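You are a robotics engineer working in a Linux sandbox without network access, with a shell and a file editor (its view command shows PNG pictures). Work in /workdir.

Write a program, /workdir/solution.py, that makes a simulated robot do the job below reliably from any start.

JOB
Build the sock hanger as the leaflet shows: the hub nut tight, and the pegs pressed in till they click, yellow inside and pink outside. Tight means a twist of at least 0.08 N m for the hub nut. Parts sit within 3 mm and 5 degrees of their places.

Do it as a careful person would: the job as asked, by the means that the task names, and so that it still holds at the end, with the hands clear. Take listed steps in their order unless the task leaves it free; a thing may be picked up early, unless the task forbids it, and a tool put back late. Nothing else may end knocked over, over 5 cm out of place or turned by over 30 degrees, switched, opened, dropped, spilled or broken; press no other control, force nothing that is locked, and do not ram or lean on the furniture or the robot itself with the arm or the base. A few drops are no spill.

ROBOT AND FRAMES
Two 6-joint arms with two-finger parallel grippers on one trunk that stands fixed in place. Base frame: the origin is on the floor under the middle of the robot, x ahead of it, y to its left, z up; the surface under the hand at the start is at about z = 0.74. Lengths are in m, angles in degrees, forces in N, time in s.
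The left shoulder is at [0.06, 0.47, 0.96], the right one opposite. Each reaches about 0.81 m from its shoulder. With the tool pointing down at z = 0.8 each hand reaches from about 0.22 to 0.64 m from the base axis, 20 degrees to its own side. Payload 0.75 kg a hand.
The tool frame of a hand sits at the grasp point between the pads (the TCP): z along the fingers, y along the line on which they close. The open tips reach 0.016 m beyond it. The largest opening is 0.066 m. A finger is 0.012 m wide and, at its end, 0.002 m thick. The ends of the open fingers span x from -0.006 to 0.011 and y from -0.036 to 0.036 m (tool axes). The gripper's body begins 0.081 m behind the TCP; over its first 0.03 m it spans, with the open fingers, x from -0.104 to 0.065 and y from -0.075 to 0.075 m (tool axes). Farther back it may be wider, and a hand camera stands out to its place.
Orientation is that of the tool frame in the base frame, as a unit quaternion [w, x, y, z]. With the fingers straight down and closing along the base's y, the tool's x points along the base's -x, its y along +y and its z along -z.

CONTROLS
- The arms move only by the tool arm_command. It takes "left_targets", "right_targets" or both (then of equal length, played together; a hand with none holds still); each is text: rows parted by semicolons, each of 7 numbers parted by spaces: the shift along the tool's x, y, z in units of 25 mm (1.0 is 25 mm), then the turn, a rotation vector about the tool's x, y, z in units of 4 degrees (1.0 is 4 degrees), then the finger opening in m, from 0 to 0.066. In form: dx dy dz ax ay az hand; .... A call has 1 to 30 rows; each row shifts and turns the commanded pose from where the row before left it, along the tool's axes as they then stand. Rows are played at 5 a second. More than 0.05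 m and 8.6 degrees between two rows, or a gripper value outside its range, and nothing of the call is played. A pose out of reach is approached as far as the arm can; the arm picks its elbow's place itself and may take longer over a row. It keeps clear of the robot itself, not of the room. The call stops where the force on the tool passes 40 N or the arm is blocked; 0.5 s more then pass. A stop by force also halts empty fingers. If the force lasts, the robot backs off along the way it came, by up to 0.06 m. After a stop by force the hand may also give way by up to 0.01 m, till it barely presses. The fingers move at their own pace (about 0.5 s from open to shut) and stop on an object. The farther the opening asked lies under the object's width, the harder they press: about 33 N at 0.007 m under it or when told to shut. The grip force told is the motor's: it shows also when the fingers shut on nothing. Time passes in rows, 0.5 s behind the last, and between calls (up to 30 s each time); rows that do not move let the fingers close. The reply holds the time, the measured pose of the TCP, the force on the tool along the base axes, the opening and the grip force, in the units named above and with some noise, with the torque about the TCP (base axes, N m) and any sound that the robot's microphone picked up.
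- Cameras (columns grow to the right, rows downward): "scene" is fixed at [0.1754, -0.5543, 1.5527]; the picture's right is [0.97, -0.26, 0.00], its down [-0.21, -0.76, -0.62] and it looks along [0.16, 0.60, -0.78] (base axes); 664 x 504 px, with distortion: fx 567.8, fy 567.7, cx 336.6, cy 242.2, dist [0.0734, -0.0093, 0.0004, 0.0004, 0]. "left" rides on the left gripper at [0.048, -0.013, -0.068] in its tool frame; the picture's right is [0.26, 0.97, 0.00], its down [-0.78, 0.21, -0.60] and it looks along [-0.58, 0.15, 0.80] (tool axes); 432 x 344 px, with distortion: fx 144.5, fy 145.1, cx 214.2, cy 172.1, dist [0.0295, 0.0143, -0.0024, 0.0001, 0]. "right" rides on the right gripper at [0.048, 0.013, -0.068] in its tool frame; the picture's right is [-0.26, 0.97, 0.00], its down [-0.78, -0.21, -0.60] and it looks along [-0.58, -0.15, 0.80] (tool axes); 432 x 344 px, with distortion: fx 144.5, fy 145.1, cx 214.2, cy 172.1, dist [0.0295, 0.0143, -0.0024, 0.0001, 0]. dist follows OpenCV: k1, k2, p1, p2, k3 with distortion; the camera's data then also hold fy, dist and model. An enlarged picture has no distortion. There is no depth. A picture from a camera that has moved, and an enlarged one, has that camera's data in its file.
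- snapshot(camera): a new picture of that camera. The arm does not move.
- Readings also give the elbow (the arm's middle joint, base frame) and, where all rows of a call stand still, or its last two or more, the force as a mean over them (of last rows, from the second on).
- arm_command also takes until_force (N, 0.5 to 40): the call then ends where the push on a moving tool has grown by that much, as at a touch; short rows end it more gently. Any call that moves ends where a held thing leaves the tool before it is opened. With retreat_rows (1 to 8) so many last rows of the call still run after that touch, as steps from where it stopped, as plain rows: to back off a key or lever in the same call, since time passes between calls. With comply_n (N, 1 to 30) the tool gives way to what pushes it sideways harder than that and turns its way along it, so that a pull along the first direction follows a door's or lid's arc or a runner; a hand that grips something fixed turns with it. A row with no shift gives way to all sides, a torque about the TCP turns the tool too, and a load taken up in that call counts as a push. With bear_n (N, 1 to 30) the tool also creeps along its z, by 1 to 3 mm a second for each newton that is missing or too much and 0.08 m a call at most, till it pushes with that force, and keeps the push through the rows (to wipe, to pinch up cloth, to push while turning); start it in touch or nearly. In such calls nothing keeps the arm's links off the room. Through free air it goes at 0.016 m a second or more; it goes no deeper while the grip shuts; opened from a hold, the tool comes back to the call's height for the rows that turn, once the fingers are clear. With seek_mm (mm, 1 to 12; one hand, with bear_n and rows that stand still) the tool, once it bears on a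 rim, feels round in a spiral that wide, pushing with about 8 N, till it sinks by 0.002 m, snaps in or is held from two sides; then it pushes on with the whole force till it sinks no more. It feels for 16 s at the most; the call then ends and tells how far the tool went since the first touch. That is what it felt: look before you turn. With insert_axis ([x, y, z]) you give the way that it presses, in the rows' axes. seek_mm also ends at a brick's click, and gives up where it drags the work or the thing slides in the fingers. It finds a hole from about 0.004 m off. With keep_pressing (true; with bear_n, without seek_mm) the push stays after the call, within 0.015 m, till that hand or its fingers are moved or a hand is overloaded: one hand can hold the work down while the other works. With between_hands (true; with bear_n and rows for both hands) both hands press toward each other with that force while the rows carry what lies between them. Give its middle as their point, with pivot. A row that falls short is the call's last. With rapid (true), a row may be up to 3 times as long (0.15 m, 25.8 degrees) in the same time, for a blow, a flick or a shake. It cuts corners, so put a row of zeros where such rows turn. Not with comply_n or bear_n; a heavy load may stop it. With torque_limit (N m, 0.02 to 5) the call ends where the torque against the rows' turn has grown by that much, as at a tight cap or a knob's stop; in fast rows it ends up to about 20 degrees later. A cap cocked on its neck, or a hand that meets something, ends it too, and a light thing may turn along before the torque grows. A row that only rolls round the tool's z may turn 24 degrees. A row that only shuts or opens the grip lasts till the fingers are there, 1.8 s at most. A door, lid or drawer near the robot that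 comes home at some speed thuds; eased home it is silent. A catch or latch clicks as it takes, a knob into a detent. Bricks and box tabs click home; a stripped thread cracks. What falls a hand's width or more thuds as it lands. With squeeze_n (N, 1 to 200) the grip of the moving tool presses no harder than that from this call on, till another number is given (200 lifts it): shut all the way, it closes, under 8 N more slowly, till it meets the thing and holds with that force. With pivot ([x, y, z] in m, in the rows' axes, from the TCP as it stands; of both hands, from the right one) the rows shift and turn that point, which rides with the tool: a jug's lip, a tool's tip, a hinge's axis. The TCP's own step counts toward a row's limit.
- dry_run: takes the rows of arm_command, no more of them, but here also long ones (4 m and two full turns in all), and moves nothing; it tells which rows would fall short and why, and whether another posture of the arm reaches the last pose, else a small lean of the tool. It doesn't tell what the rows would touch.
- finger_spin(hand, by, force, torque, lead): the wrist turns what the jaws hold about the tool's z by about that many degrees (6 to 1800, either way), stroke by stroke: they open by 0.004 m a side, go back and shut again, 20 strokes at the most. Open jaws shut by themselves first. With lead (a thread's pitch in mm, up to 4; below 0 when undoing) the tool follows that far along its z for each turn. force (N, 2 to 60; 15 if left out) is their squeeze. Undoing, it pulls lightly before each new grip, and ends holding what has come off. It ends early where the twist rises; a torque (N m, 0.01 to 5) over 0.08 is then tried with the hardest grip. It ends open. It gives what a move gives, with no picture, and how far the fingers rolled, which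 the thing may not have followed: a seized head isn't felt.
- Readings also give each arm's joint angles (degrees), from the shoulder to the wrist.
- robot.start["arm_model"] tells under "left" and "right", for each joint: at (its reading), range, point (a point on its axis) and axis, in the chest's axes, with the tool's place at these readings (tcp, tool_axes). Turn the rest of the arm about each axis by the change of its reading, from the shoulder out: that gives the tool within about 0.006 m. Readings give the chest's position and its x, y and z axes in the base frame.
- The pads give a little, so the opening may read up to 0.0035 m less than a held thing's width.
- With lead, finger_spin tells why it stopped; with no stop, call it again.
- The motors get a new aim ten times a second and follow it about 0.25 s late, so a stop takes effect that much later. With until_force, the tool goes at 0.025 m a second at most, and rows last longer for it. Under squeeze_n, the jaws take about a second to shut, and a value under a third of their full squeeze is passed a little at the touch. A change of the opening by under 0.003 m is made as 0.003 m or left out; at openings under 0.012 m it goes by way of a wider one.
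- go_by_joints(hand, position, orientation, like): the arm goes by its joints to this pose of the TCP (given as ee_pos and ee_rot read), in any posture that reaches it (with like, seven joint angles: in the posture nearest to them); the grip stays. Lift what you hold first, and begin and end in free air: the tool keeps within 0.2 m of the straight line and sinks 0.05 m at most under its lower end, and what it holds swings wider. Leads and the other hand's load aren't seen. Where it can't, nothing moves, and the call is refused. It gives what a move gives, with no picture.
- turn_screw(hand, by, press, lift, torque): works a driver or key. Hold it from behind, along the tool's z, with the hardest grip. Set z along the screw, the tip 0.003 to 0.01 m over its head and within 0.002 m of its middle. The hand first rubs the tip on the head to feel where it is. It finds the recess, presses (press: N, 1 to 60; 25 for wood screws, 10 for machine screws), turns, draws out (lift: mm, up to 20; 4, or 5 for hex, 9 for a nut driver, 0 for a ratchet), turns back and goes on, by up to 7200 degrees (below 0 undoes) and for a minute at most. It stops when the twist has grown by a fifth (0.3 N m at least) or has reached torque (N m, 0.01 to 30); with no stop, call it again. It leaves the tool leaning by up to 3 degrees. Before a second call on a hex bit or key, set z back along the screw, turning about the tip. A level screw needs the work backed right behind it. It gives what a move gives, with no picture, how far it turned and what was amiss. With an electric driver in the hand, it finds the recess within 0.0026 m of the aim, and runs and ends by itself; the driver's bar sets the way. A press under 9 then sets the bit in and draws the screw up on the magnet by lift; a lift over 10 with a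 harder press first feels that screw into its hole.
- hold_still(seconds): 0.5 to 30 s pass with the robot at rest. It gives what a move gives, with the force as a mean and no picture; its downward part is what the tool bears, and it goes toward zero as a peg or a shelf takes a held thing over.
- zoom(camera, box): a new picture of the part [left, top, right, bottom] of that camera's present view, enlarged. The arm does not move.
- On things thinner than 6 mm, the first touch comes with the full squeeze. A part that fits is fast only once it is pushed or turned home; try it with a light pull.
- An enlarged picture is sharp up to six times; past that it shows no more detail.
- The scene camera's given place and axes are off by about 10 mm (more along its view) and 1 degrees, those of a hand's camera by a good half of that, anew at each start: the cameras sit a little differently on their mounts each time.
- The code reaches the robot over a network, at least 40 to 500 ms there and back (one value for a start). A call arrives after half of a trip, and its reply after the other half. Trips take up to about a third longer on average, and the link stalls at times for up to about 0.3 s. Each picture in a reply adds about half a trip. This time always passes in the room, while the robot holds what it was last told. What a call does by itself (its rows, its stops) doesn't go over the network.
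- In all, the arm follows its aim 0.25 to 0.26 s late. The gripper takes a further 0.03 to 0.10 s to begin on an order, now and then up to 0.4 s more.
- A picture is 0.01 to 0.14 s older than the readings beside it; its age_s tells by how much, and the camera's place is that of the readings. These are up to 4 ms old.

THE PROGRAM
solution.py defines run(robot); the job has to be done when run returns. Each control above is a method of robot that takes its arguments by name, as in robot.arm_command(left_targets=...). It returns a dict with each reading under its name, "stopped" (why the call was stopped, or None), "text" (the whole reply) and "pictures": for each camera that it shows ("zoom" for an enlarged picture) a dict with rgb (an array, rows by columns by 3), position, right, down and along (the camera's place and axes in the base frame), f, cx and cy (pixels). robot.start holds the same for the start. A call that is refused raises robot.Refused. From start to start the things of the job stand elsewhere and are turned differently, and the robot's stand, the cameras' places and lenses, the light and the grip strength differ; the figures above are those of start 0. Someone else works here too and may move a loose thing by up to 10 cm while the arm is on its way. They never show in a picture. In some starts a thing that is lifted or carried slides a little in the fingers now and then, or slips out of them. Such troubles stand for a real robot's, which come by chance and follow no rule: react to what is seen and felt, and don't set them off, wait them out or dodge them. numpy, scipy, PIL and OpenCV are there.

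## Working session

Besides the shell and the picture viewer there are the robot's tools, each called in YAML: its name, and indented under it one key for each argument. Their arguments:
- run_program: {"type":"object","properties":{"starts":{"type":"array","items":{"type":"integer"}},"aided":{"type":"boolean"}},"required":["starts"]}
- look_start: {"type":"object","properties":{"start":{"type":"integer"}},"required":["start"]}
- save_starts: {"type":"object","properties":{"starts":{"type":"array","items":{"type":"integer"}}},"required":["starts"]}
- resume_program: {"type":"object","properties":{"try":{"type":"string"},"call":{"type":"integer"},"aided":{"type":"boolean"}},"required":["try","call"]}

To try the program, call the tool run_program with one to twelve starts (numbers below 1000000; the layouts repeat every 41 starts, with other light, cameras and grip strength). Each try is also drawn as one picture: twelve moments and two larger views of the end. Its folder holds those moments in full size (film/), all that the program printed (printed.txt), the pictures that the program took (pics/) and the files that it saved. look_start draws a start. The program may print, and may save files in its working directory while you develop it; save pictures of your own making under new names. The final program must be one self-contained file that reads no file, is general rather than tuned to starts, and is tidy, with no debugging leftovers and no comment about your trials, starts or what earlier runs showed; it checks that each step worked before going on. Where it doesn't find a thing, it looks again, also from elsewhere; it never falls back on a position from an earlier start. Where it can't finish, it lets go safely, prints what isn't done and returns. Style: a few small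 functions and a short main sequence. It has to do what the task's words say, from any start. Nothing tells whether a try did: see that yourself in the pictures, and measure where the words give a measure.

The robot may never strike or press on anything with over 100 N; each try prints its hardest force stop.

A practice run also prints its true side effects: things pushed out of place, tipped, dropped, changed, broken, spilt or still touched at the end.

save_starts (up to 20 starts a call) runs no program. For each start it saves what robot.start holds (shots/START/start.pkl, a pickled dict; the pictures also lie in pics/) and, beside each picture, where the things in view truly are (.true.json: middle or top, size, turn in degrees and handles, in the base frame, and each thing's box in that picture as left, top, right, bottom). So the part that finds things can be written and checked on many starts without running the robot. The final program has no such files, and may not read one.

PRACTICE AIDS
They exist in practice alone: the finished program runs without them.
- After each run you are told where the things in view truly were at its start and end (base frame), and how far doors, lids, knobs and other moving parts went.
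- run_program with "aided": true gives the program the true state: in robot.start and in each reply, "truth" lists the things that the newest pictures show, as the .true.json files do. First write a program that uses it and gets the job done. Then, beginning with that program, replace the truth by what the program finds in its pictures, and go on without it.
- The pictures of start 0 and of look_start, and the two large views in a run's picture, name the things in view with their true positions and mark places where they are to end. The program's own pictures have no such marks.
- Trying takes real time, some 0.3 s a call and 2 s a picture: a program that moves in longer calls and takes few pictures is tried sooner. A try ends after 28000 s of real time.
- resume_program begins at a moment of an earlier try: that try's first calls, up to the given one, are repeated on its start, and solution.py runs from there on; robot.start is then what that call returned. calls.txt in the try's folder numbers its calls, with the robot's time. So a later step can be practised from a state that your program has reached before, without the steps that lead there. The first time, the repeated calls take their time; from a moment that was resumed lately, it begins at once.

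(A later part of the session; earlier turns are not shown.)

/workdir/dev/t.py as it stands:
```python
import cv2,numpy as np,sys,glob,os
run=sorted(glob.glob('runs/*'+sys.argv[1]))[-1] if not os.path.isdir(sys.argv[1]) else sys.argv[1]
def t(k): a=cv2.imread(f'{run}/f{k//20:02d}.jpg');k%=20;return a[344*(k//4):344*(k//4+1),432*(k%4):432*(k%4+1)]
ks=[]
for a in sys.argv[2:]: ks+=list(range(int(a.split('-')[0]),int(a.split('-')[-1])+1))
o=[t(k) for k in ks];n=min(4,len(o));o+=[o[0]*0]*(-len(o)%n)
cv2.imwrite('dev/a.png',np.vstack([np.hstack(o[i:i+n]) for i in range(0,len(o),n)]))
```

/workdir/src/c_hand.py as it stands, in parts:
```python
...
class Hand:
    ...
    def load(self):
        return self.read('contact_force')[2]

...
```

View /workdir/dev/a.png

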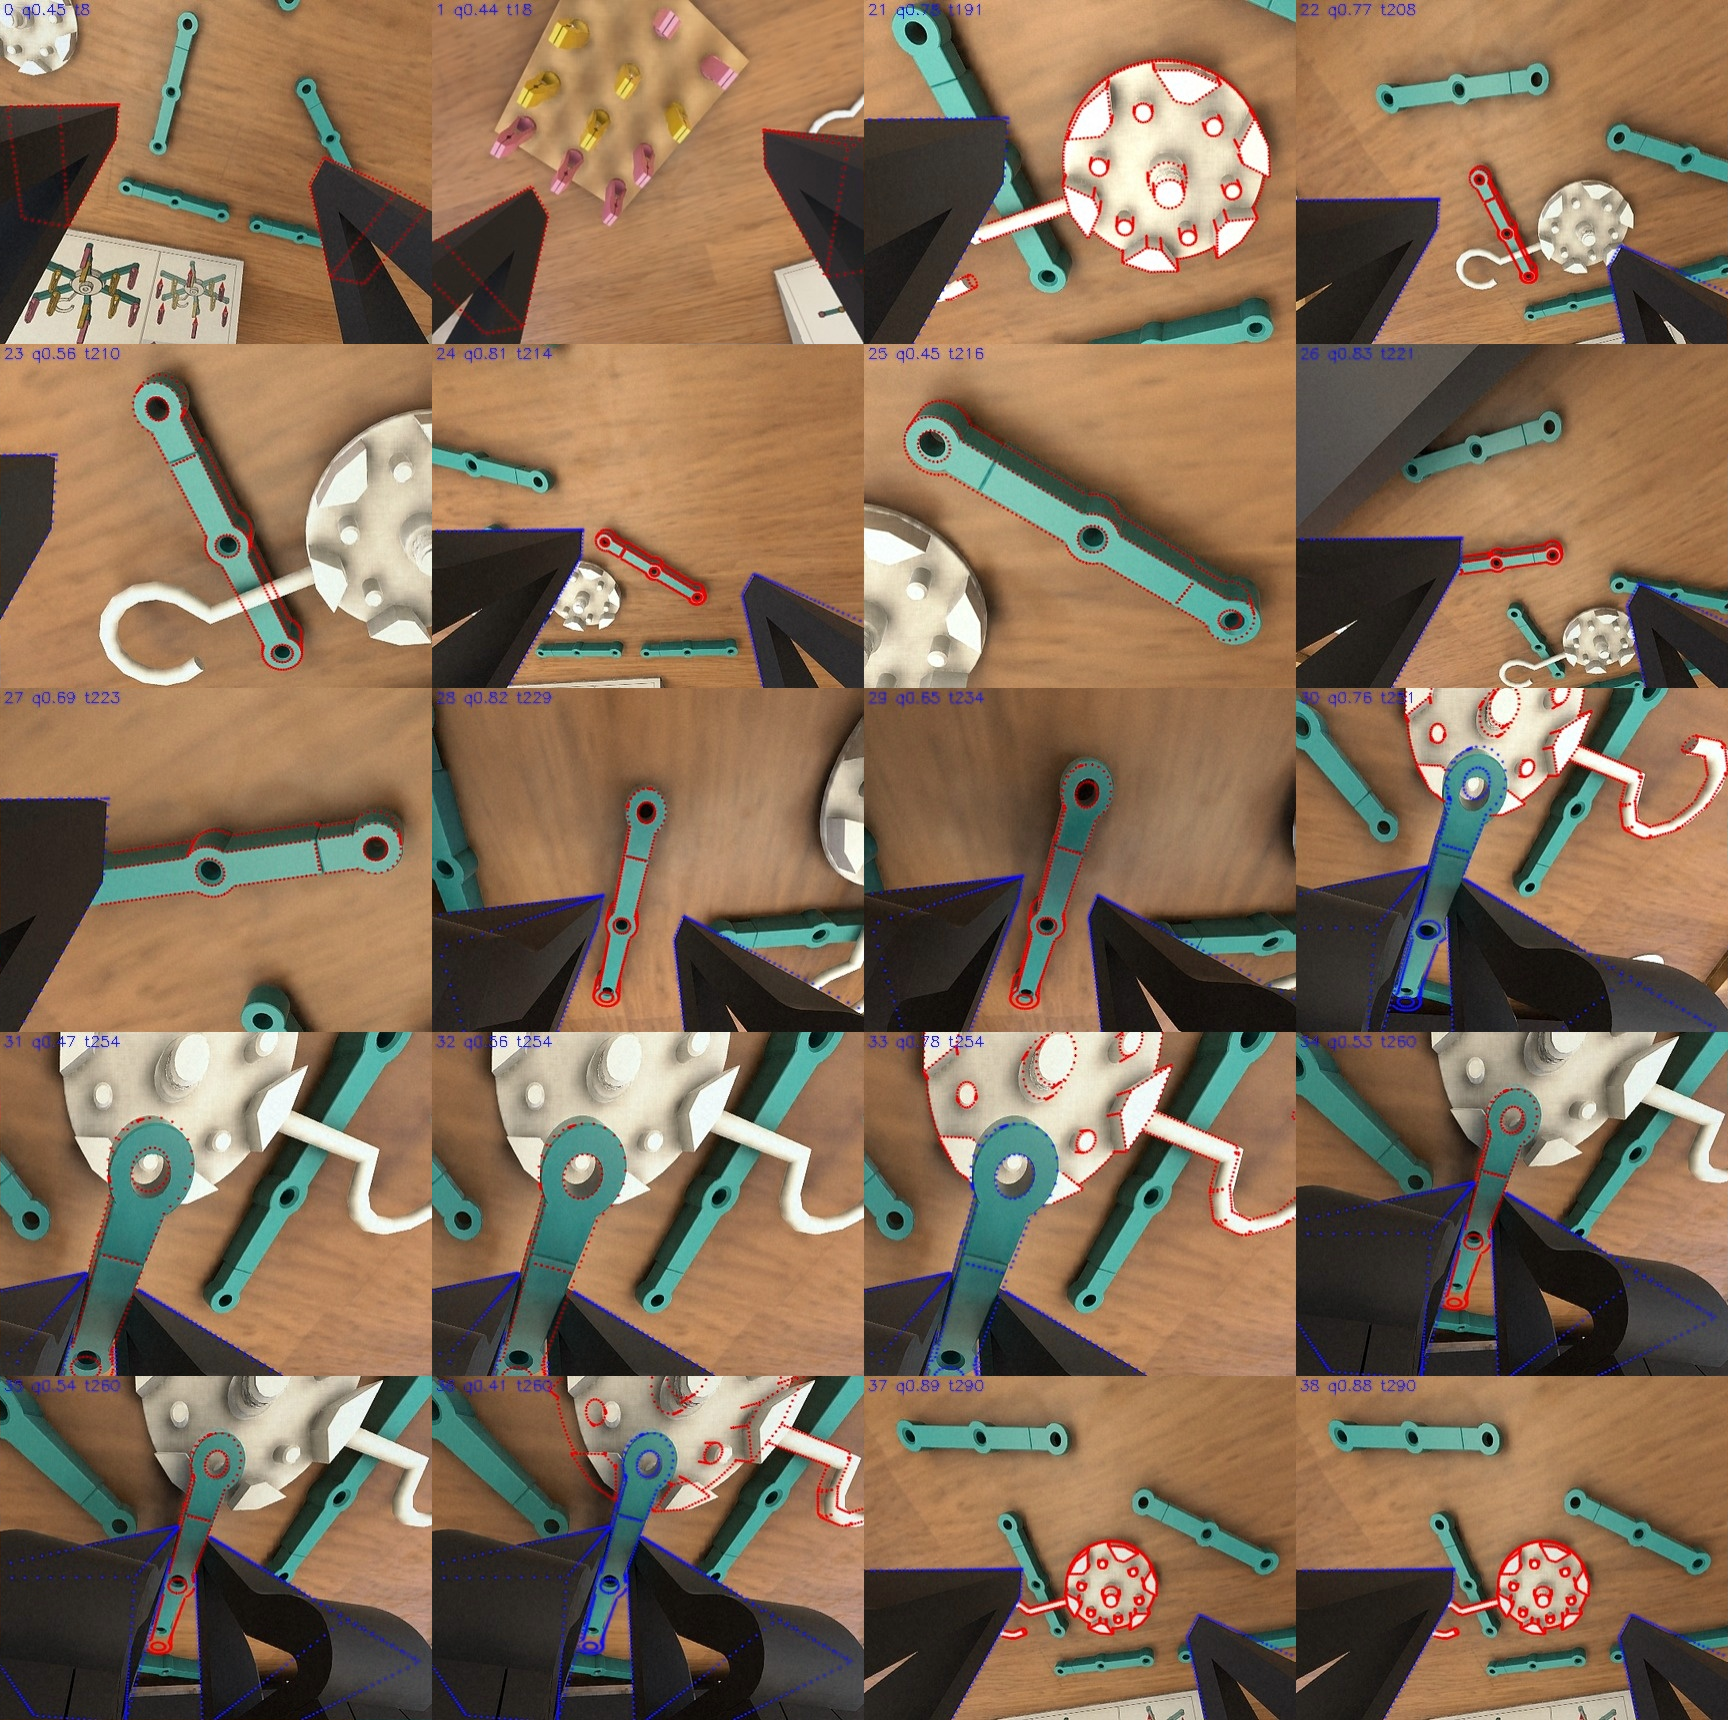

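```bash
cd /workdir && ls shots/0 shots/0/pics; python - <<'EOF'
import json,glob,numpy as np
for s in range(40):
    sizes={}
    for f in glob.glob(f'shots/{s}/pics/*.true.json'):
        d=json.load(open(f))
        d=d if isinstance(d,list) else d.get('things',d)
        for t in d: sizes.setdefault(t['name'],set()).add(tuple(np.round(np.array(t['size'])*1000,1).tolist()))
    print(s,{k.replace('hanger ',''):sorted(v)[:2] for k,v in sorted(sizes.items())})
print(t)
EOF
```

```text
shots/0:
pics
start.pkl

shots/0/pics:
000_left.json
000_left.png
000_left.true.json
000_right.json
000_right.png
000_right.true.json
000_scene.json
000_scene.png
000_scene.true.json
0 {'arm': [(127.0, 18.0, 16.0)], 'hub': [(86.0, 181.0, 32.0)], 'pink peg': [(18.0, 18.0, 74.0)], 'yellow peg': [(18.0, 18.0, 74.0)]}
1 {'arm': [(127.0, 18.0, 16.0)], 'hub': [(86.0, 181.0, 32.0)], 'pink peg': [(18.0, 18.0, 74.0)], 'yellow peg': [(18.0, 18.0, 74.0)]}
2 {'arm': [(127.0, 18.0, 16.0)], 'hub': [(86.0, 181.0, 32.0)], 'pink peg': [(18.0, 18.0, 74.0)], 'yellow peg': [(18.0, 18.0, 74.0)]}
3 {'arm': [(127.0, 18.0, 16.0)], 'hub': [(86.0, 181.0, 32.0)], 'pink peg': [(18.0, 18.0, 74.0)], 'yellow peg': [(18.0, 18.0, 74.0)]}
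4 {'arm': [(127.0, 18.0, 16.0)], 'hub': [(86.0, 181.0, 32.0)], 'pink peg': [(18.0, 18.0, 74.0)], 'yellow peg': [(18.0, 18.0, 74.0)]}
5 {'arm': [(127.0, 18.0, 16.0)], 'hub': [(86.0, 181.0, 32.0)], 'pink peg': [(18.0, 18.0, 74.0)], 'yellow peg': [(18.0, 18.0, 74.0)]}
6 {'arm': [(127.0, 18.0, 16.0)], 'hub': [(86.0, 181.0, 32.0)], 'pink peg': [(18.0, 18.0, 74.0)], 'yellow peg': [(18.0, 18.0, 74.0)]}
7 {'arm': [(127.0, 18.0, 16.0)], 'hub': [(86.0, 181.0, 32.0)], 'pink peg': [(18.0, 18.0, 74.0)], 'yellow peg': [(18.0, 18.0, 74.0)]}
8 {'arm': [(127.0, 18.0, 16.0)], 'hub': [(86.0, 181.0, 32.0)], 'pink peg': [(18.0, 18.0, 74.0)], 'yellow peg': [(18.0, 18.0, 74.0)]}
9 {'arm': [(127.0, 18.0, 16.0)], 'hub': [(86.0, 181.0, 32.0)], 'pink peg': [(18.0, 18.0, 74.0)], 'yellow peg': [(18.0, 18.0, 74.0)]}
10 {'arm': [(127.0, 18.0, 16.0)], 'hub': [(86.0, 181.0, 32.0)], 'pink peg': [(18.0, 18.0, 74.0)], 'yellow peg': [(18.0, 18.0, 74.0)]}
11 {'arm': [(127.0, 18.0, 16.0)], 'hub': [(86.0, 181.0, 32.0)], 'pink peg': [(18.0, 18.0, 74.0)], 'yellow peg': [(18.0, 18.0, 74.0)]}
12 {'arm': [(127.0, 18.0, 16.0)], 'hub': [(86.0, 181.0, 32.0)], 'pink peg': [(18.0, 18.0, 74.0)], 'yellow peg': [(18.0, 18.0, 74.0)]}
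13 {'arm': [(127.0, 18.0, 16.0)], 'hub': [(86.0, 181.0, 32.0)], 'pink peg': [(18.0, 18.0, 74.0)], 'yellow peg': [(18.0, 18.0, 74.0)]}
14 {'arm': [(127.0, 18.0, 16.0)], 'hub': [(86.0, 181.0, 32.0)], 'pink peg': [(18.0, 18.0, 74.0)], 'yellow peg': [(18.0, 18.0, 74.0)]}
15 {'arm': [(127.0, 18.0, 16.0)], 'hub': [(86.0, 181.0, 32.0)], 'pink peg': [(18.0, 18.0, 74.0)], 'yellow peg': [(18.0, 18.0, 74.0)]}
16 {'arm': [(127.0, 18.0, 16.0)], 'hub': [(86.0, 181.0, 32.0)], 'pink peg': [(18.0, 18.0, 74.0)], 'yellow peg': [(18.0, 18.0, 74.0)]}
17 {'arm': [(127.0, 18.0, 16.0)], 'hub': [(86.0, 181.0, 32.0)], 'pink peg': [(18.0, 18.0, 74.0)], 'yellow peg': [(18.0, 18.0, 74.0)]}
18 {'arm': [(127.0, 18.0, 16.0)], 'hub': [(86.0, 181.0, 32.0)], 'pink peg': [(18.0, 18.0, 74.0)], 'yellow peg': [(18.0, 18.0, 74.0)]}
19 {'arm': [(127.0, 18.0, 16.0)], 'hub': [(86.0, 181.0, 32.0)], 'pink peg': [(18.0, 18.0, 74.0)], 'yellow peg': [(18.0, 18.0, 74.0)]}
20 {'arm': [(127.0, 18.0, 16.0)], 'hub': [(86.0, 181.0, 32.0)], 'pink peg': [(18.0, 18.0, 74.0)], 'yellow peg': [(18.0, 18.0, 74.0)]}
21 {'arm': [(127.0, 18.0, 16.0)], 'hub': [(86.0, 181.0, 32.0)], 'pink peg': [(18.0, 18.0, 74.0)], 'yellow peg': [(18.0, 18.0, 74.0)]}
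22 {'arm': [(127.0, 18.0, 16.0)], 'hub': [(86.0, 181.0, 32.0)], 'pink peg': [(18.0, 18.0, 74.0)], 'yellow peg': [(18.0, 18.0, 74.0)]}
23 {'arm': [(127.0, 18.0, 16.0)], 'hub': [(86.0, 181.0, 32.0)], 'pink peg': [(18.0, 18.0, 74.0)], 'yellow peg': [(18.0, 18.0, 74.0)]}
24 {'arm': [(127.0, 18.0, 16.0)], 'hub': [(86.0, 181.0, 32.0)], 'pink peg': [(18.0, 18.0, 74.0)], 'yellow peg': [(18.0, 18.0, 74.0)]}
25 {'arm': [(127.0, 18.0, 16.0)], 'hub': [(86.0, 181.0, 32.0)], 'pink peg': [(18.0, 18.0, 74.0)], 'yellow peg': [(18.0, 18.0, 74.0)]}
26 {'arm': [(127.0, 18.0, 16.0)], 'hub': [(86.0, 181.0, 32.0)], 'pink peg': [(18.0, 18.0, 74.0)], 'yellow peg': [(18.0, 18.0, 74.0)]}
27 {'arm': [(127.0, 18.0, 16.0)], 'hub': [(86.0, 181.0, 32.0)], 'pink peg': [(18.0, 18.0, 74.0)], 'yellow peg': [(18.0, 18.0, 74.0)]}
28 {'arm': [(127.0, 18.0, 16.0)], 'hub': [(86.0, 181.0, 32.0)], 'pink peg': [(18.0, 18.0, 74.0)], 'yellow peg': [(18.0, 18.0, 74.0)]}
29 {'arm': [(127.0, 18.0, 16.0)], 'hub': [(86.0, 181.0, 32.0)], 'pink peg': [(18.0, 18.0, 74.0)], 'yellow peg': [(18.0, 18.0, 74.0)]}
30 {'arm': [(127.0, 18.0, 16.0)], 'hub': [(86.0, 181.0, 32.0)], 'pink peg': [(18.0, 18.0, 74.0)], 'yellow peg': [(18.0, 18.0, 74.0)]}
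31 {'arm': [(127.0, 18.0, 16.0)], 'hub': [(86.0, 181.0, 32.0)], 'pink peg': [(18.0, 18.0, 74.0)], 'yellow peg': [(18.0, 18.0, 74.0)]}
32 {'arm': [(127.0, 18.0, 16.0)], 'hub': [(86.0, 181.0, 32.0)], 'pink peg': [(18.0, 18.0, 74.0)], 'yellow peg': [(18.0, 18.0, 74.0)]}
33 {'arm': [(127.0, 18.0, 16.0)], 'hub': [(86.0, 181.0, 32.0)], 'pink peg': [(18.0, 18.0, 74.0)], 'yellow peg': [(18.0, 18.0, 74.0)]}
34 {'arm': [(127.0, 18.0, 16.0)], 'hub': [(86.0, 181.0, 32.0)], 'pink peg': [(18.0, 18.0, 74.0)], 'yellow peg': [(18.0, 18.0, 74.0)]}
35 {'arm': [(127.0, 18.0, 16.0)], 'hub': [(86.0, 181.0, 32.0)], 'pink peg': [(18.0, 18.0, 74.0)], 'yellow peg': [(18.0, 18.0, 74.0)]}
36 {'arm': [(127.0, 18.0, 16.0)], 'hub': [(86.0, 181.0, 32.0)], 'pink peg': [(18.0, 18.0, 74.0)], 'yellow peg': [(18.0, 18.0, 74.0)]}
37 {'arm': [(127.0, 18.0, 16.0)], 'hub': [(86.0, 181.0, 32.0)], 'pink peg': [(18.0, 18.0, 74.0)], 'yellow peg': [(18.0, 18.0, 74.0)]}
38 {'arm': [(127.0, 18.0, 16.0)], 'hub': [(86.0, 181.0, 32.0)], 'pink peg': [(18.0, 18.0, 74.0)], 'yellow peg': [(18.0, 18.0, 74.0)]}
39 {'arm': [(127.0, 18.0, 16.0)], 'hub': [(86.0, 181.0, 32.0)], 'pink peg': [(18.0, 18.0, 74.0)], 'yellow peg': [(18.0, 18.0, 74.0)]}
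{'name': 'yellow hanger peg', 'centre': [0.283, -0.177, 0.783], 'size': [0.018, 0.018, 0.074], 'yaw': 31.0, 'tilt': 0, 'foot_top_z': [0.746, 0.82], 'box': [-58, -31, -16, 7]}
```

```bash
cd /workdir && grep -v "^  compare\|^  leave" runs/034_start26/log.txt | cut -c1-170 | tail -32; echo; grep -v "^  compare\|^  leave" runs/034_start30/log.txt | cut -c1-170 | tail -42
```

```text
 inspect arm f68 t402 [281.7 472. ] True q0.94 left [280.8 472.8 741.5] -100 
  take f70 t425 left arm [289.1 523.2 741.1] q0.93 gap 10.8 lean 0 [-0.7 -1.3 -0.8]
== seat_arm call 345 t451
 inspect arm f82 t468 [473.3 285.1] True q0.93 left [467.2 254.5 740.9] -97 
  take f84 t487 left arm [474.2 308.7 740.5] q0.92 gap 10.8 lean 0 [ 0.3 -0.5  0.8]
== seat_arm call 401 t521
 inspect arm f97 t540 [349.3 239.6] True q0.90 left [358.9 214.4 738.8] -62 
  take f99 t559 left arm [331.9 261.3 740. ] q0.91 gap 10.8 lean 0 [ 0.6 -0.1 -0. ]
== start_nut call 455 t588
 inspect nut f112 t600 [578.2 -66.7] True q0.74 right [577.9 -67.  739.8] -4 
the fingers missed the nut; trying again
== start_nut call 486 t622
 inspect hub f117 t634 [431.3 461.9] True q0.84 left [431.8 463.5 740.5] 59 [ 1.3  0.5 -0.2 -0.7 -1.1 -0.9]
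 inspect nut f119 t643 [583.2 -70.5] True q0.75 right [583.3 -54.1 739.4] -7 
the fingers missed the nut; trying again
== start_nut call 520 t664
 inspect hub f124 t676 [431.8 463.5] True q0.84 left [431.8 463.4 740.8] 59 [ 1.3  0.6 -0.1 -0.6 -1.1 -0.9]
 inspect nut f126 t685 [590.  -56.9] True q0.74 right [590.3 -32.  739.2] -10 
the fingers missed the nut; trying again
== start_nut call 552 t706
 inspect hub f131 t718 [431.8 463.4] True q0.84 left [431.8 463.7 740.9] 59 [ 1.3  0.6 -0.1 -0.6 -1.1 -0.9]
 inspect nut f133 t728 [598.4 -34.2] True q0.60 right [595.3 -15.  738.2] -13 
the fingers missed the nut; trying again
== start_nut call 582 t748
 inspect hub f138 t760 [431.8 463.7] True q0.84 left [431.9 463.6 740.7] 59 [ 1.3  0.6 -0.1 -0.6 -1.1 -0.9]
 inspect nut f140 t769 [602.1 -16.9] True q0.60 right [622.6   9.6 738.4] -14 
the nut is out of reach; trying again
== start_nut call 594 t769
 inspect hub f143 t780 [431.9 463.6] True q0.83 left [431.8 463.4 740.8] 59 [ 1.3  0.6 -0.1 -0.7 -1.1 -0.9]
 inspect nut f145 t787 [622.6   9.6] True q0.58 left [625.4  12.8 735.9] -16 
Not finished: the nut is out of reach.
cpu 48 frames 145 pictures 144

  take f46 t352 left arm [271.  453.2 739.7] q0.90 gap 10.9 lean 0 [ 0.5  1.7 -0.5]
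== seat_arm call 264 t384
 inspect arm f59 t403 [336.7 429.7] True q0.93 left [343.1 460.  741.3] 83 
  take f61 t428 left arm [337.1 405.8 741.2] q0.87 gap 10.9 lean 0 [-0.1 -0.6 -1.7]
== seat_arm call 319 t459
 inspect arm f73 t480 [231.2 162.6] True q0.74 left [207.5 153.9 742.4] 25 
  take f75 t505 left arm [160.3 129.4 741.8] q0.89 gap 10.9 lean 20 [ 0.4  2.  -0.9]
  put f75 t522 [252.2 142.4 742.4] -60
 inspect arm f77 t527 [280.  95.] True q0.87 left [286.1  94.  742.2] -61 
  take f79 t549 left arm [259.7 141.  742.2] q0.86 gap 10.9 lean 0 [ 0.5  0.7 -0.8]
== seat_arm call 403 t580
 inspect arm f91 t601 [443.  479.1] True q0.90 left [473.5 488.8 741.7] -12 
  take f93 t623 left arm [419.5 501.8 741. ] q0.87 gap 10.9 lean 0 [ 0.4 -0.2  1.5]
== seat_arm call 456 t656
no loose arm is to be seen; trying again
== seat_arm call 505 t730
 inspect hub f107 t738 [386.2 292.6] True q0.85 left [383.9 291.  740.6] -150 [ 1.9  0.6 -0.   0.3 -0.6]
 inspect arm f109 t755 [210.5 339.6] False q0.49 
 inspect arm f111 t759 [205. 380.] False q0.28 
 inspect arm f113 t823 [210.8 340.4] False q0.46 
 inspect arm f115 t827 [205.  382.5] False q0.26 
no loose arm is to be seen; trying again
== seat_arm call 571 t827
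 inspect hub f118 t836 [383.9 291. ] True q0.86 left [384.5 291.4 740.7] -150 [ 1.9  0.7  0.   0.3 -0.5]
no loose arm is to be seen; trying again
== seat_arm call 625 t907
 inspect hub f121 t915 [384.5 291.4] True q0.86 left [383.9 290.9 740.8] -150 [ 1.9  0.6  0.   0.4 -0.5]
 inspect arm f123 t990 [211.9 343.7] False q0.59 
   >> 992.6 ["left hand out of reach, approached as far as the arm can: row 3 (row 3: the arm would meet the robot's body; short by 0.003 m and 1.0 degrees)"]
 inspect arm f125 t994 [205. 390.] False q0.25 
no loose arm is to be seen; trying again
== seat_arm call 685 t994
 inspect hub f128 t1002 [383.9 290.9] True q0.85 left [384.4 291.1 740.6] -150 [ 1.8  0.6 -0.   0.3 -0.5]
 inspect arm f130 t1078 [211.2 342.4] False q0.47 
 inspect arm f132 t1082 [205.  387.5] False q0.24 
no loose arm is to be seen; trying again
== seat_arm call 745 t1082
 inspect hub f135 t1091 [384.4 291.1] True q0.85 left [384.4 290.9 740.5] -150 [ 1.9  0.6 -0.   0.3 -0.6]
 inspect arm f137 t1167 [211.3 340.9] False q0.54 
 inspect arm f139 t1171 [205.  387.5] False q0.23 
Not finished: no loose arm is to be seen.
cpu 51 frames 139 pictures 223
```

```bash
cd /workdir && python dev/t.py runs/034_start26 112-115 119-120 126-127 && cp dev/a.png dev/b.png && python dev/t.py runs/034_start30 107-110 121-124 && python -c "
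import cv2,numpy as np
cv2.imwrite('dev/a.png',np.vstack([cv2.imread('dev/b.png'),cv2.imread('dev/a.png')]))"
```

```text
(no output)
```

View /workdir/dev/a.png

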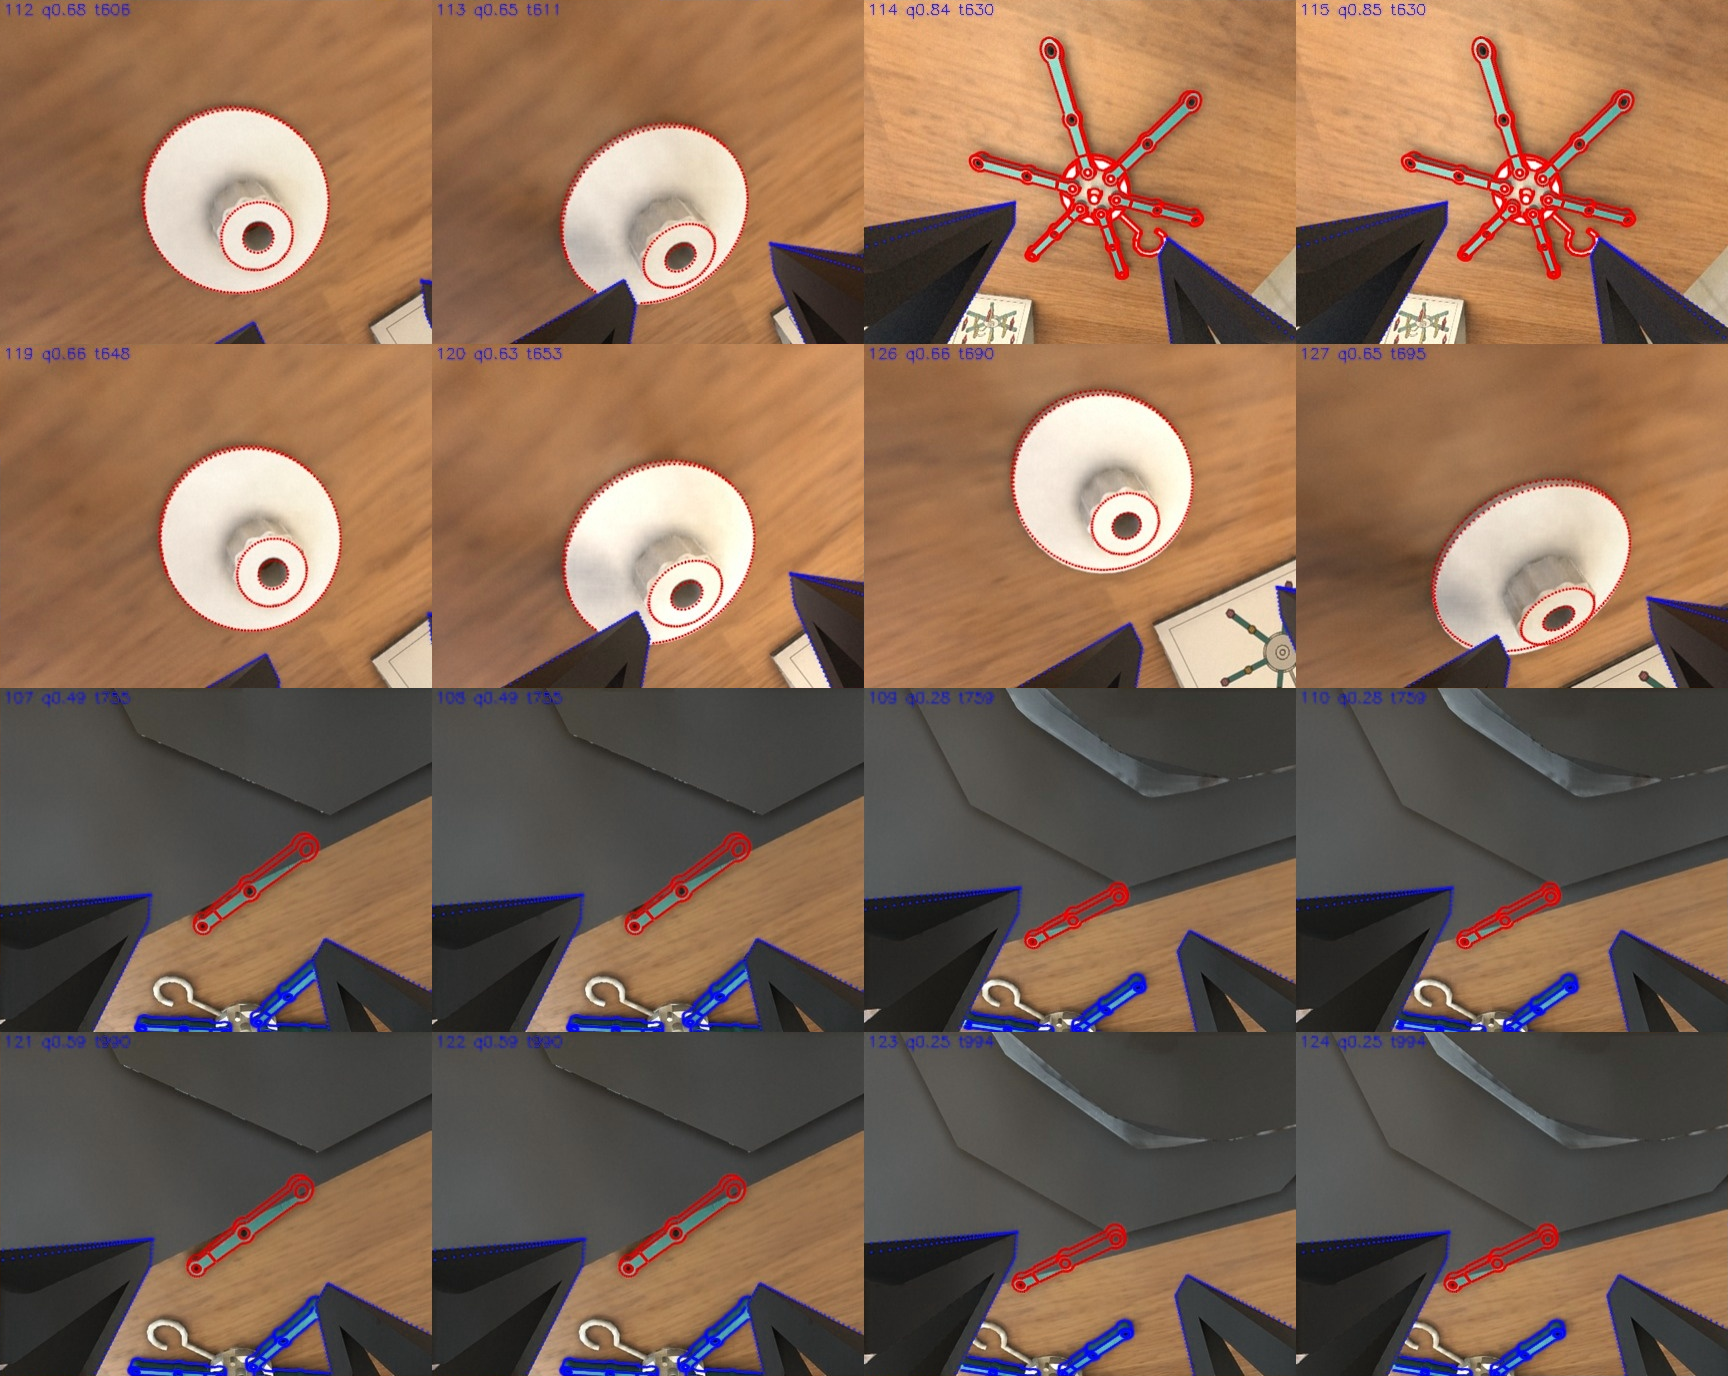

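```bash
cd /workdir && grep -v "^  compare\|^  leave\|snap\|^  put" runs/034_start13/log.txt | cut -c1-150 | sed -n '/start_nut/,$p'
```

```text
== start_nut call 847 t1329
 inspect nut f165 t1343 [504.  -12.7] True q0.62 right [504.8 -13.6 748.4] 0 
  take f167 t1364 right nut [507.  -15.1 746.7] q0.59 gap 29.5 lean 24 [-0.7 -0.7 -0.1]
 inspect nut f169 t1394 [315.  25.] True q0.70 left [312.7  18.4 743.2] -18 
  take f171 t1417 left nut [320.1  21.6 742.9] q0.85 gap 29.7 lean 0 [ 0.1 -0.1  0.5]
== tighten_nut call 919 t1451
 inspect hub f184 t1502 [443.1 199.5] True q0.87 left [441.3 191.5 741.9] 78 [-5.9  8.4 -0.8  0.7 -4.6  3.4]
  stroke True -149 9.1 8.7 0.09 -1
 inspect hub f189 t1549 [446.5 196.1] True q0.86 left [445.6 187.6 742.3] 77 [-5.8 13.8 -1.   5.3 -5.9  7. ]
  stroke True -150 7.3 6.9 0.06 -2
 inspect hub f194 t1595 [450.4 192.9] True q0.86 left [452.5 184.9 742.1] 75 [-7.4 14.4 -0.8  9.8 -8.3 11.7]
  stroke True -150 5.9 5.3 0.1 -2
 inspect hub f199 t1642 [456.7 189.7] True q0.85 left [455.4 182.9 742.1] 74 [ -8.3  14.3  -1.1  13.2 -10.   13.6]
  stroke True -150 5.0 4.0 0.08 -1
 inspect hub f204 t1690 [460.3 187.3] True q0.86 left [458.5 179.5 742.1] 72 [ -7.8  14.5  -1.6  14.3 -11.2  14. ]
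  stroke True -150 3.6 2.2 0.08 -2
 inspect hub f209 t1736 [463.1 183.2] True q0.86 left [462.6 175.8 742.6] 71 [ -8.6  14.4  -2.   14.2 -12.8  13.9]
  stroke True -150 0.9 0.3 0.04 -1
   >> 1762.5 ['stopped in row 16 (left hand): the torque grew by the amount asked; the commanded pose is now the measured one']
 inspect hub f214 t1780 [466.8 180. ] True q0.91 left [467.5 171.4 741.8] 53 [7.6 8.3 8.6 8.1 7.4 8.6]
  stroke False -79 0.7 -1.0 -0.11 -18
  choose_site f214 t1780 right [410.  50.]
== set_peg call 1060 t1780
 inspect peg board f216 t1792 [ 490.8 -206.4] True q0.87 right [ 490.9 -207.2  742.6] 33 
  take f218 t1825 left hub [471.3 175.4 758.8] q0.77 gap 30.0 lean 0 [0.1 0.1 1.5]
 inspect hub f221 t1851 [410.  50.] True q0.89 left [406.1  43.8 742.2] 56 [7.6 9.6 6.8 8.6 5.  8.6]
  take f223 t1884 right peg board [ 439.  -213.9  759.7] q0.87 gap 10.7 lean 0 [-0.5  0.7 -1.1]
 inspect hub f226 t1893 [406.1  43.8] True q0.88 right [405.1  53.5 746.9] 65 [7.5 9.6 6.6 8.4 4.7 8.6]
  peg yellow True 14.2
== set_peg call 1150 t1936
  take f242 t1967 right peg board [ 464.8 -253.1  759.7] q0.87 gap 10.7 lean 0 [-0.3 -0.7 -0.1]
  peg yellow True 12.7
== set_peg call 1195 t2008
the hub is not where it was; trying again
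== set_peg call 1201 t2022
 inspect hub f257 t2040 [400.3  45.5] True q0.84 right [400.4  48.6 748.2] 64 [ 8.7 12.3  3.  13.6  5.7  6.3]
 inspect peg board f259 t2048 [ 495.8 -207.7] True q0.86 right [ 494.8 -205.5  742.6] 32 
the hub is not where it was; trying again
== set_peg call 1219 t2063
 inspect hub f263 t2075 [400.4  48.6] True q0.88 left [401.2  38.8 741.7] 55 [ 8.8 12.3  3.2 14.   6.   6.1]
 inspect peg board f265 t2087 [ 494.8 -205.5] True q0.85 right [ 494.4 -205.4  742.2] 32 
  take f267 t2119 left hub [407.9  42.  759.1] q0.79 gap 29.5 lean 0 [-0.3 -0.7  2.2]
 inspect hub f270 t2144 [410.  50.] True q0.84 left [408.3  43.1 742.2] 176 [ 8.5 12.7  2.8 13.4  3.4  5.3]
  take f272 t2176 right peg board [ 418.9 -170.8  760.3] q0.69 gap 10.7 lean 0 [-0.1  0.1  0.9]
 inspect hub f275 t2186 [408.3  43.1] True q0.84 right [406.9  51.9 748.1] -176 [ 8.5 12.9  3.2 13.7  6.5  5.7]
  peg yellow True 18.0
== set_peg call 1312 t2233
  take f288 t2266 right peg board [ 508.6 -227.8  759.8] q0.80 gap 10.7 lean 0 [ 0.8 -0.7 -0.2]
  peg yellow True 22.0
== set_peg call 1362 t2313
the hub is not where it was; trying again
== set_peg call 1372 t2328
 inspect hub f303 t2347 [402.8  45.3] True q0.82 right [403.3  46.9 747.9] -177 [14.5 10.1  5.2 12.6 12.7  7.4]
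 inspect peg board f305 t2355 [ 496.5 -208.2] True q0.87 right [ 495.4 -205.   742.5] 32 
the hub is not where it was; trying again
== set_peg call 1389 t2367
 inspect hub f309 t2378 [403.3  46.9] True q0.81 left [404.3  36.3 742.3] 175 [11.5  9.2  4.  11.2  9.7  6.4]
 inspect peg board f311 t2391 [ 495.4 -205. ] True q0.85 right [ 495.3 -205.4  742.3] 32 
  take f313 t2421 left hub [411.1  40.2 759.1] q0.78 gap 29.7 lean 0 [ 1.3 -0.4  1. ]
 inspect hub f316 t2445 [410.  50.] True q0.83 left [407.6  40.3 742.3] -64 [10.7 13.6  7.8 11.1 11.8  8.5]
  take f318 t2478 right peg board [ 486.3 -186.6  759.1] q0.85 gap 10.7 lean 0 [ 0.2  0.1 -0.9]
 inspect hub f321 t2488 [407.6  40.3] True q0.81 right [405.9  49.3 747.6] -55 [ 9.9 13.2  7.8 10.6 11.2  9.4]
  peg yellow True 16.1
== set_peg call 1477 t2531
  take f334 t2560 right peg board [ 530.3 -161.3  760.2] q0.87 gap 10.7 lean 0 [-0.9 -0.3  0.8]
  peg yellow True 15.1
== set_peg call 1521 t2604
  take f348 t2636 right peg board [ 491.4 -292.   760.6] q0.67 gap 10.7 lean 0 [-0.3  0.3  0.4]
the hanger is not where it was; trying again
== set_peg call 1557 t2666
 inspect hub f359 t2678 [405.7  42.3] True q0.80 right [405.   41.1 748.6] -51 [-0.4  4.3  4.5  4.3  3.   9.6]
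the hanger is not where it was; trying again
== set_peg call 1578 t2705
 inspect hub f368 t2718 [405.7  38.6] True q0.82 right [404.7  40.6 747.9] -51 [-0.7  4.2  4.5  4.   2.9  9.3]
  peg pink True 24.2
== set_peg call 1613 t2765
 inspect peg board f382 t2775 [ 499.2 -207.3] True q0.91 right [ 499.1 -203.1  742.4] 32 
  take f384 t2803 right peg board [ 465.6 -144.2  759.1] q0.75 gap 10.7 lean 0 [-1.9  0.4 -1.2]
the hanger is not where it was; trying again
== set_peg call 1661 t2845
 inspect hub f396 t2860 [401.9  39.6] True q0.80 right [391.7  24.8 748.4] -55 [ 2.4  3.6  4.5  4.3  5.5 11.8]
  peg pink True 21.0
== set_peg call 1696 t2906
 inspect peg board f407 t2918 [ 501.3 -203.1] True q0.88 right [ 500.9 -202.2  743. ] 31 
the hub is not where it was; trying again
== set_peg call 1711 t2932
 inspect hub f411 t2951 [389.5  25.5] True q0.77 right [388.   24.4 746.9] -53 [-0.2  3.  10.7  3.5  3.2 11.3]
 inspect peg board f413 t2959 [ 500.9 -202.2] True q0.89 right [ 500.6 -202.5  742.5] 31 
the hub is not where it was; trying again
== set_peg call 1733 t2974
 inspect hub f417 t2994 [388.   24.4] True q0.76 right [387.9  25.  747.7] -54 [ 0.1  3.3 11.3  3.9  3.5 11.7]
 inspect peg board f419 t3002 [ 500.6 -202.5] True q0.88 right [ 500.7 -202.4  742.6] 31 
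the hub is not where it was; trying again
== set_peg call 1754 t3015
 inspect hub f423 t3035 [387.9  25. ] True q0.76 right [387.1  24.4 747.3] -54 [-0.1  3.5 11.2  3.9  3.5 11.6]
 inspect peg board f425 t3042 [ 500.7 -202.4] True q0.87 right [ 500.9 -202.6  742.6] 31 
the hub is not where it was; trying again
== set_peg call 1775 t3056
 inspect hub f429 t3076 [387.1  24.4] True q0.75 right [387.6  24.7 747.1] -54 [-0.1  3.1 10.9  3.7  3.4 11.4]
 inspect peg board f431 t3084 [ 500.9 -202.6] True q0.91 right [ 500.5 -202.6  742. ] 31 
the hub is not where it was; trying again
== set_peg call 1796 t3098
 inspect hub f435 t3117 [387.6  24.7] True q0.78 right [387.5  23.7 746.5] -54 [-0.   3.5 11.1  3.7  3.6 11.4]
 inspect peg board f437 t3125 [ 500.5 -202.6] True q0.89 right [ 500.7 -202.4  742.6] 31 
Not finished: the hub is not where it was.
cpu 310 frames 438 pictures 377
```

```bash
cd /workdir && sed -n '/call 1521/,/call 1696/p' runs/034_start13/log.txt | cut -c1-130 | grep -v inspect; python dev/t.py runs/034_start13 348-355 384-392
```

```text
== set_peg call 1521 t2604
  take f348 t2636 right peg board [ 491.4 -292.   760.6] q0.67 gap 10.7 lean 0 [-0.3  0.3  0.4]
  compare f352 t2646 [-3.7  8.4 73.7] q0.74 0.59 F2 [-0.5 -1.5  0.3]
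  compare f354 t2652 [-3.1  0.2 23.2] q0.85 0.60 F2 [-0.2 -2.1  0.4]
the hanger is not where it was; trying again
== set_peg call 1557 t2666
  compare f363 t2690 [-7.8  2.  72.5] q0.78 0.69 F1 [-0.4 -2.3  0.5]
the hanger is not where it was; trying again
== set_peg call 1578 t2705
  compare f372 t2730 [-10.4   1.4  73.2] q0.70 0.71 F2 [-0.5 -1.9  0.4]
  compare f374 t2736 [ 0.7  0.5 26.1] q0.83 0.64 F2 [-0.4 -2.1  0.6]
  compare f376 t2742 [-0.1  0.2  9.7] q0.85 0.57 F4 [-0.1 -3.   0.4]
  compare f379 t2746 [ 0.2 -0.4  5.7] q0.80 0.56 F9 [ 0.  -3.2  0.4]
   >> 2753.8 ['heard: snap']
  peg pink True 24.2
  leave f380 t2765 q0.66 part 0.77 [-0.  -0.1  0.   0.1  0.   0.4]
== set_peg call 1613 t2765
  take f384 t2803 right peg board [ 465.6 -144.2  759.1] q0.75 gap 10.7 lean 0 [-1.9  0.4 -1.2]
  compare f388 t2817 [-5.5 10.  75. ] q0.79 0.63 F1 [-2.4  0.4  0. ]
  compare f390 t2823 [ 1.2 -3.1 27.2] q0.87 0.63 F3 [-2.  -0.8  0. ]
  compare f392 t2828 [-3.1 -0.5  1.7] q0.84 0.67 F8 [-2.  -2.   0.6]
the hanger is not where it was; trying again
== set_peg call 1661 t2845
  compare f400 t2873 [-7.7  5.4 73.2] q0.77 0.60 F2 [-2.6 -0.4  0.5]
  compare f402 t2879 [ 0.7 -2.  27.3] q0.83 0.62 F2 [-2.1 -1.7  0.6]
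  compare f404 t2884 [-1.8 -0.4  2.1] q0.81 0.58 F7 [-2.1 -1.8  0.7]
   >> 2894.4 ['heard: snap']
  peg pink True 21.0
  leave f405 t2906 q0.73 part 0.72 [ 0.   0.1 -0.  -0.1  0.  -0.3]
== set_peg call 1696 t2906
```

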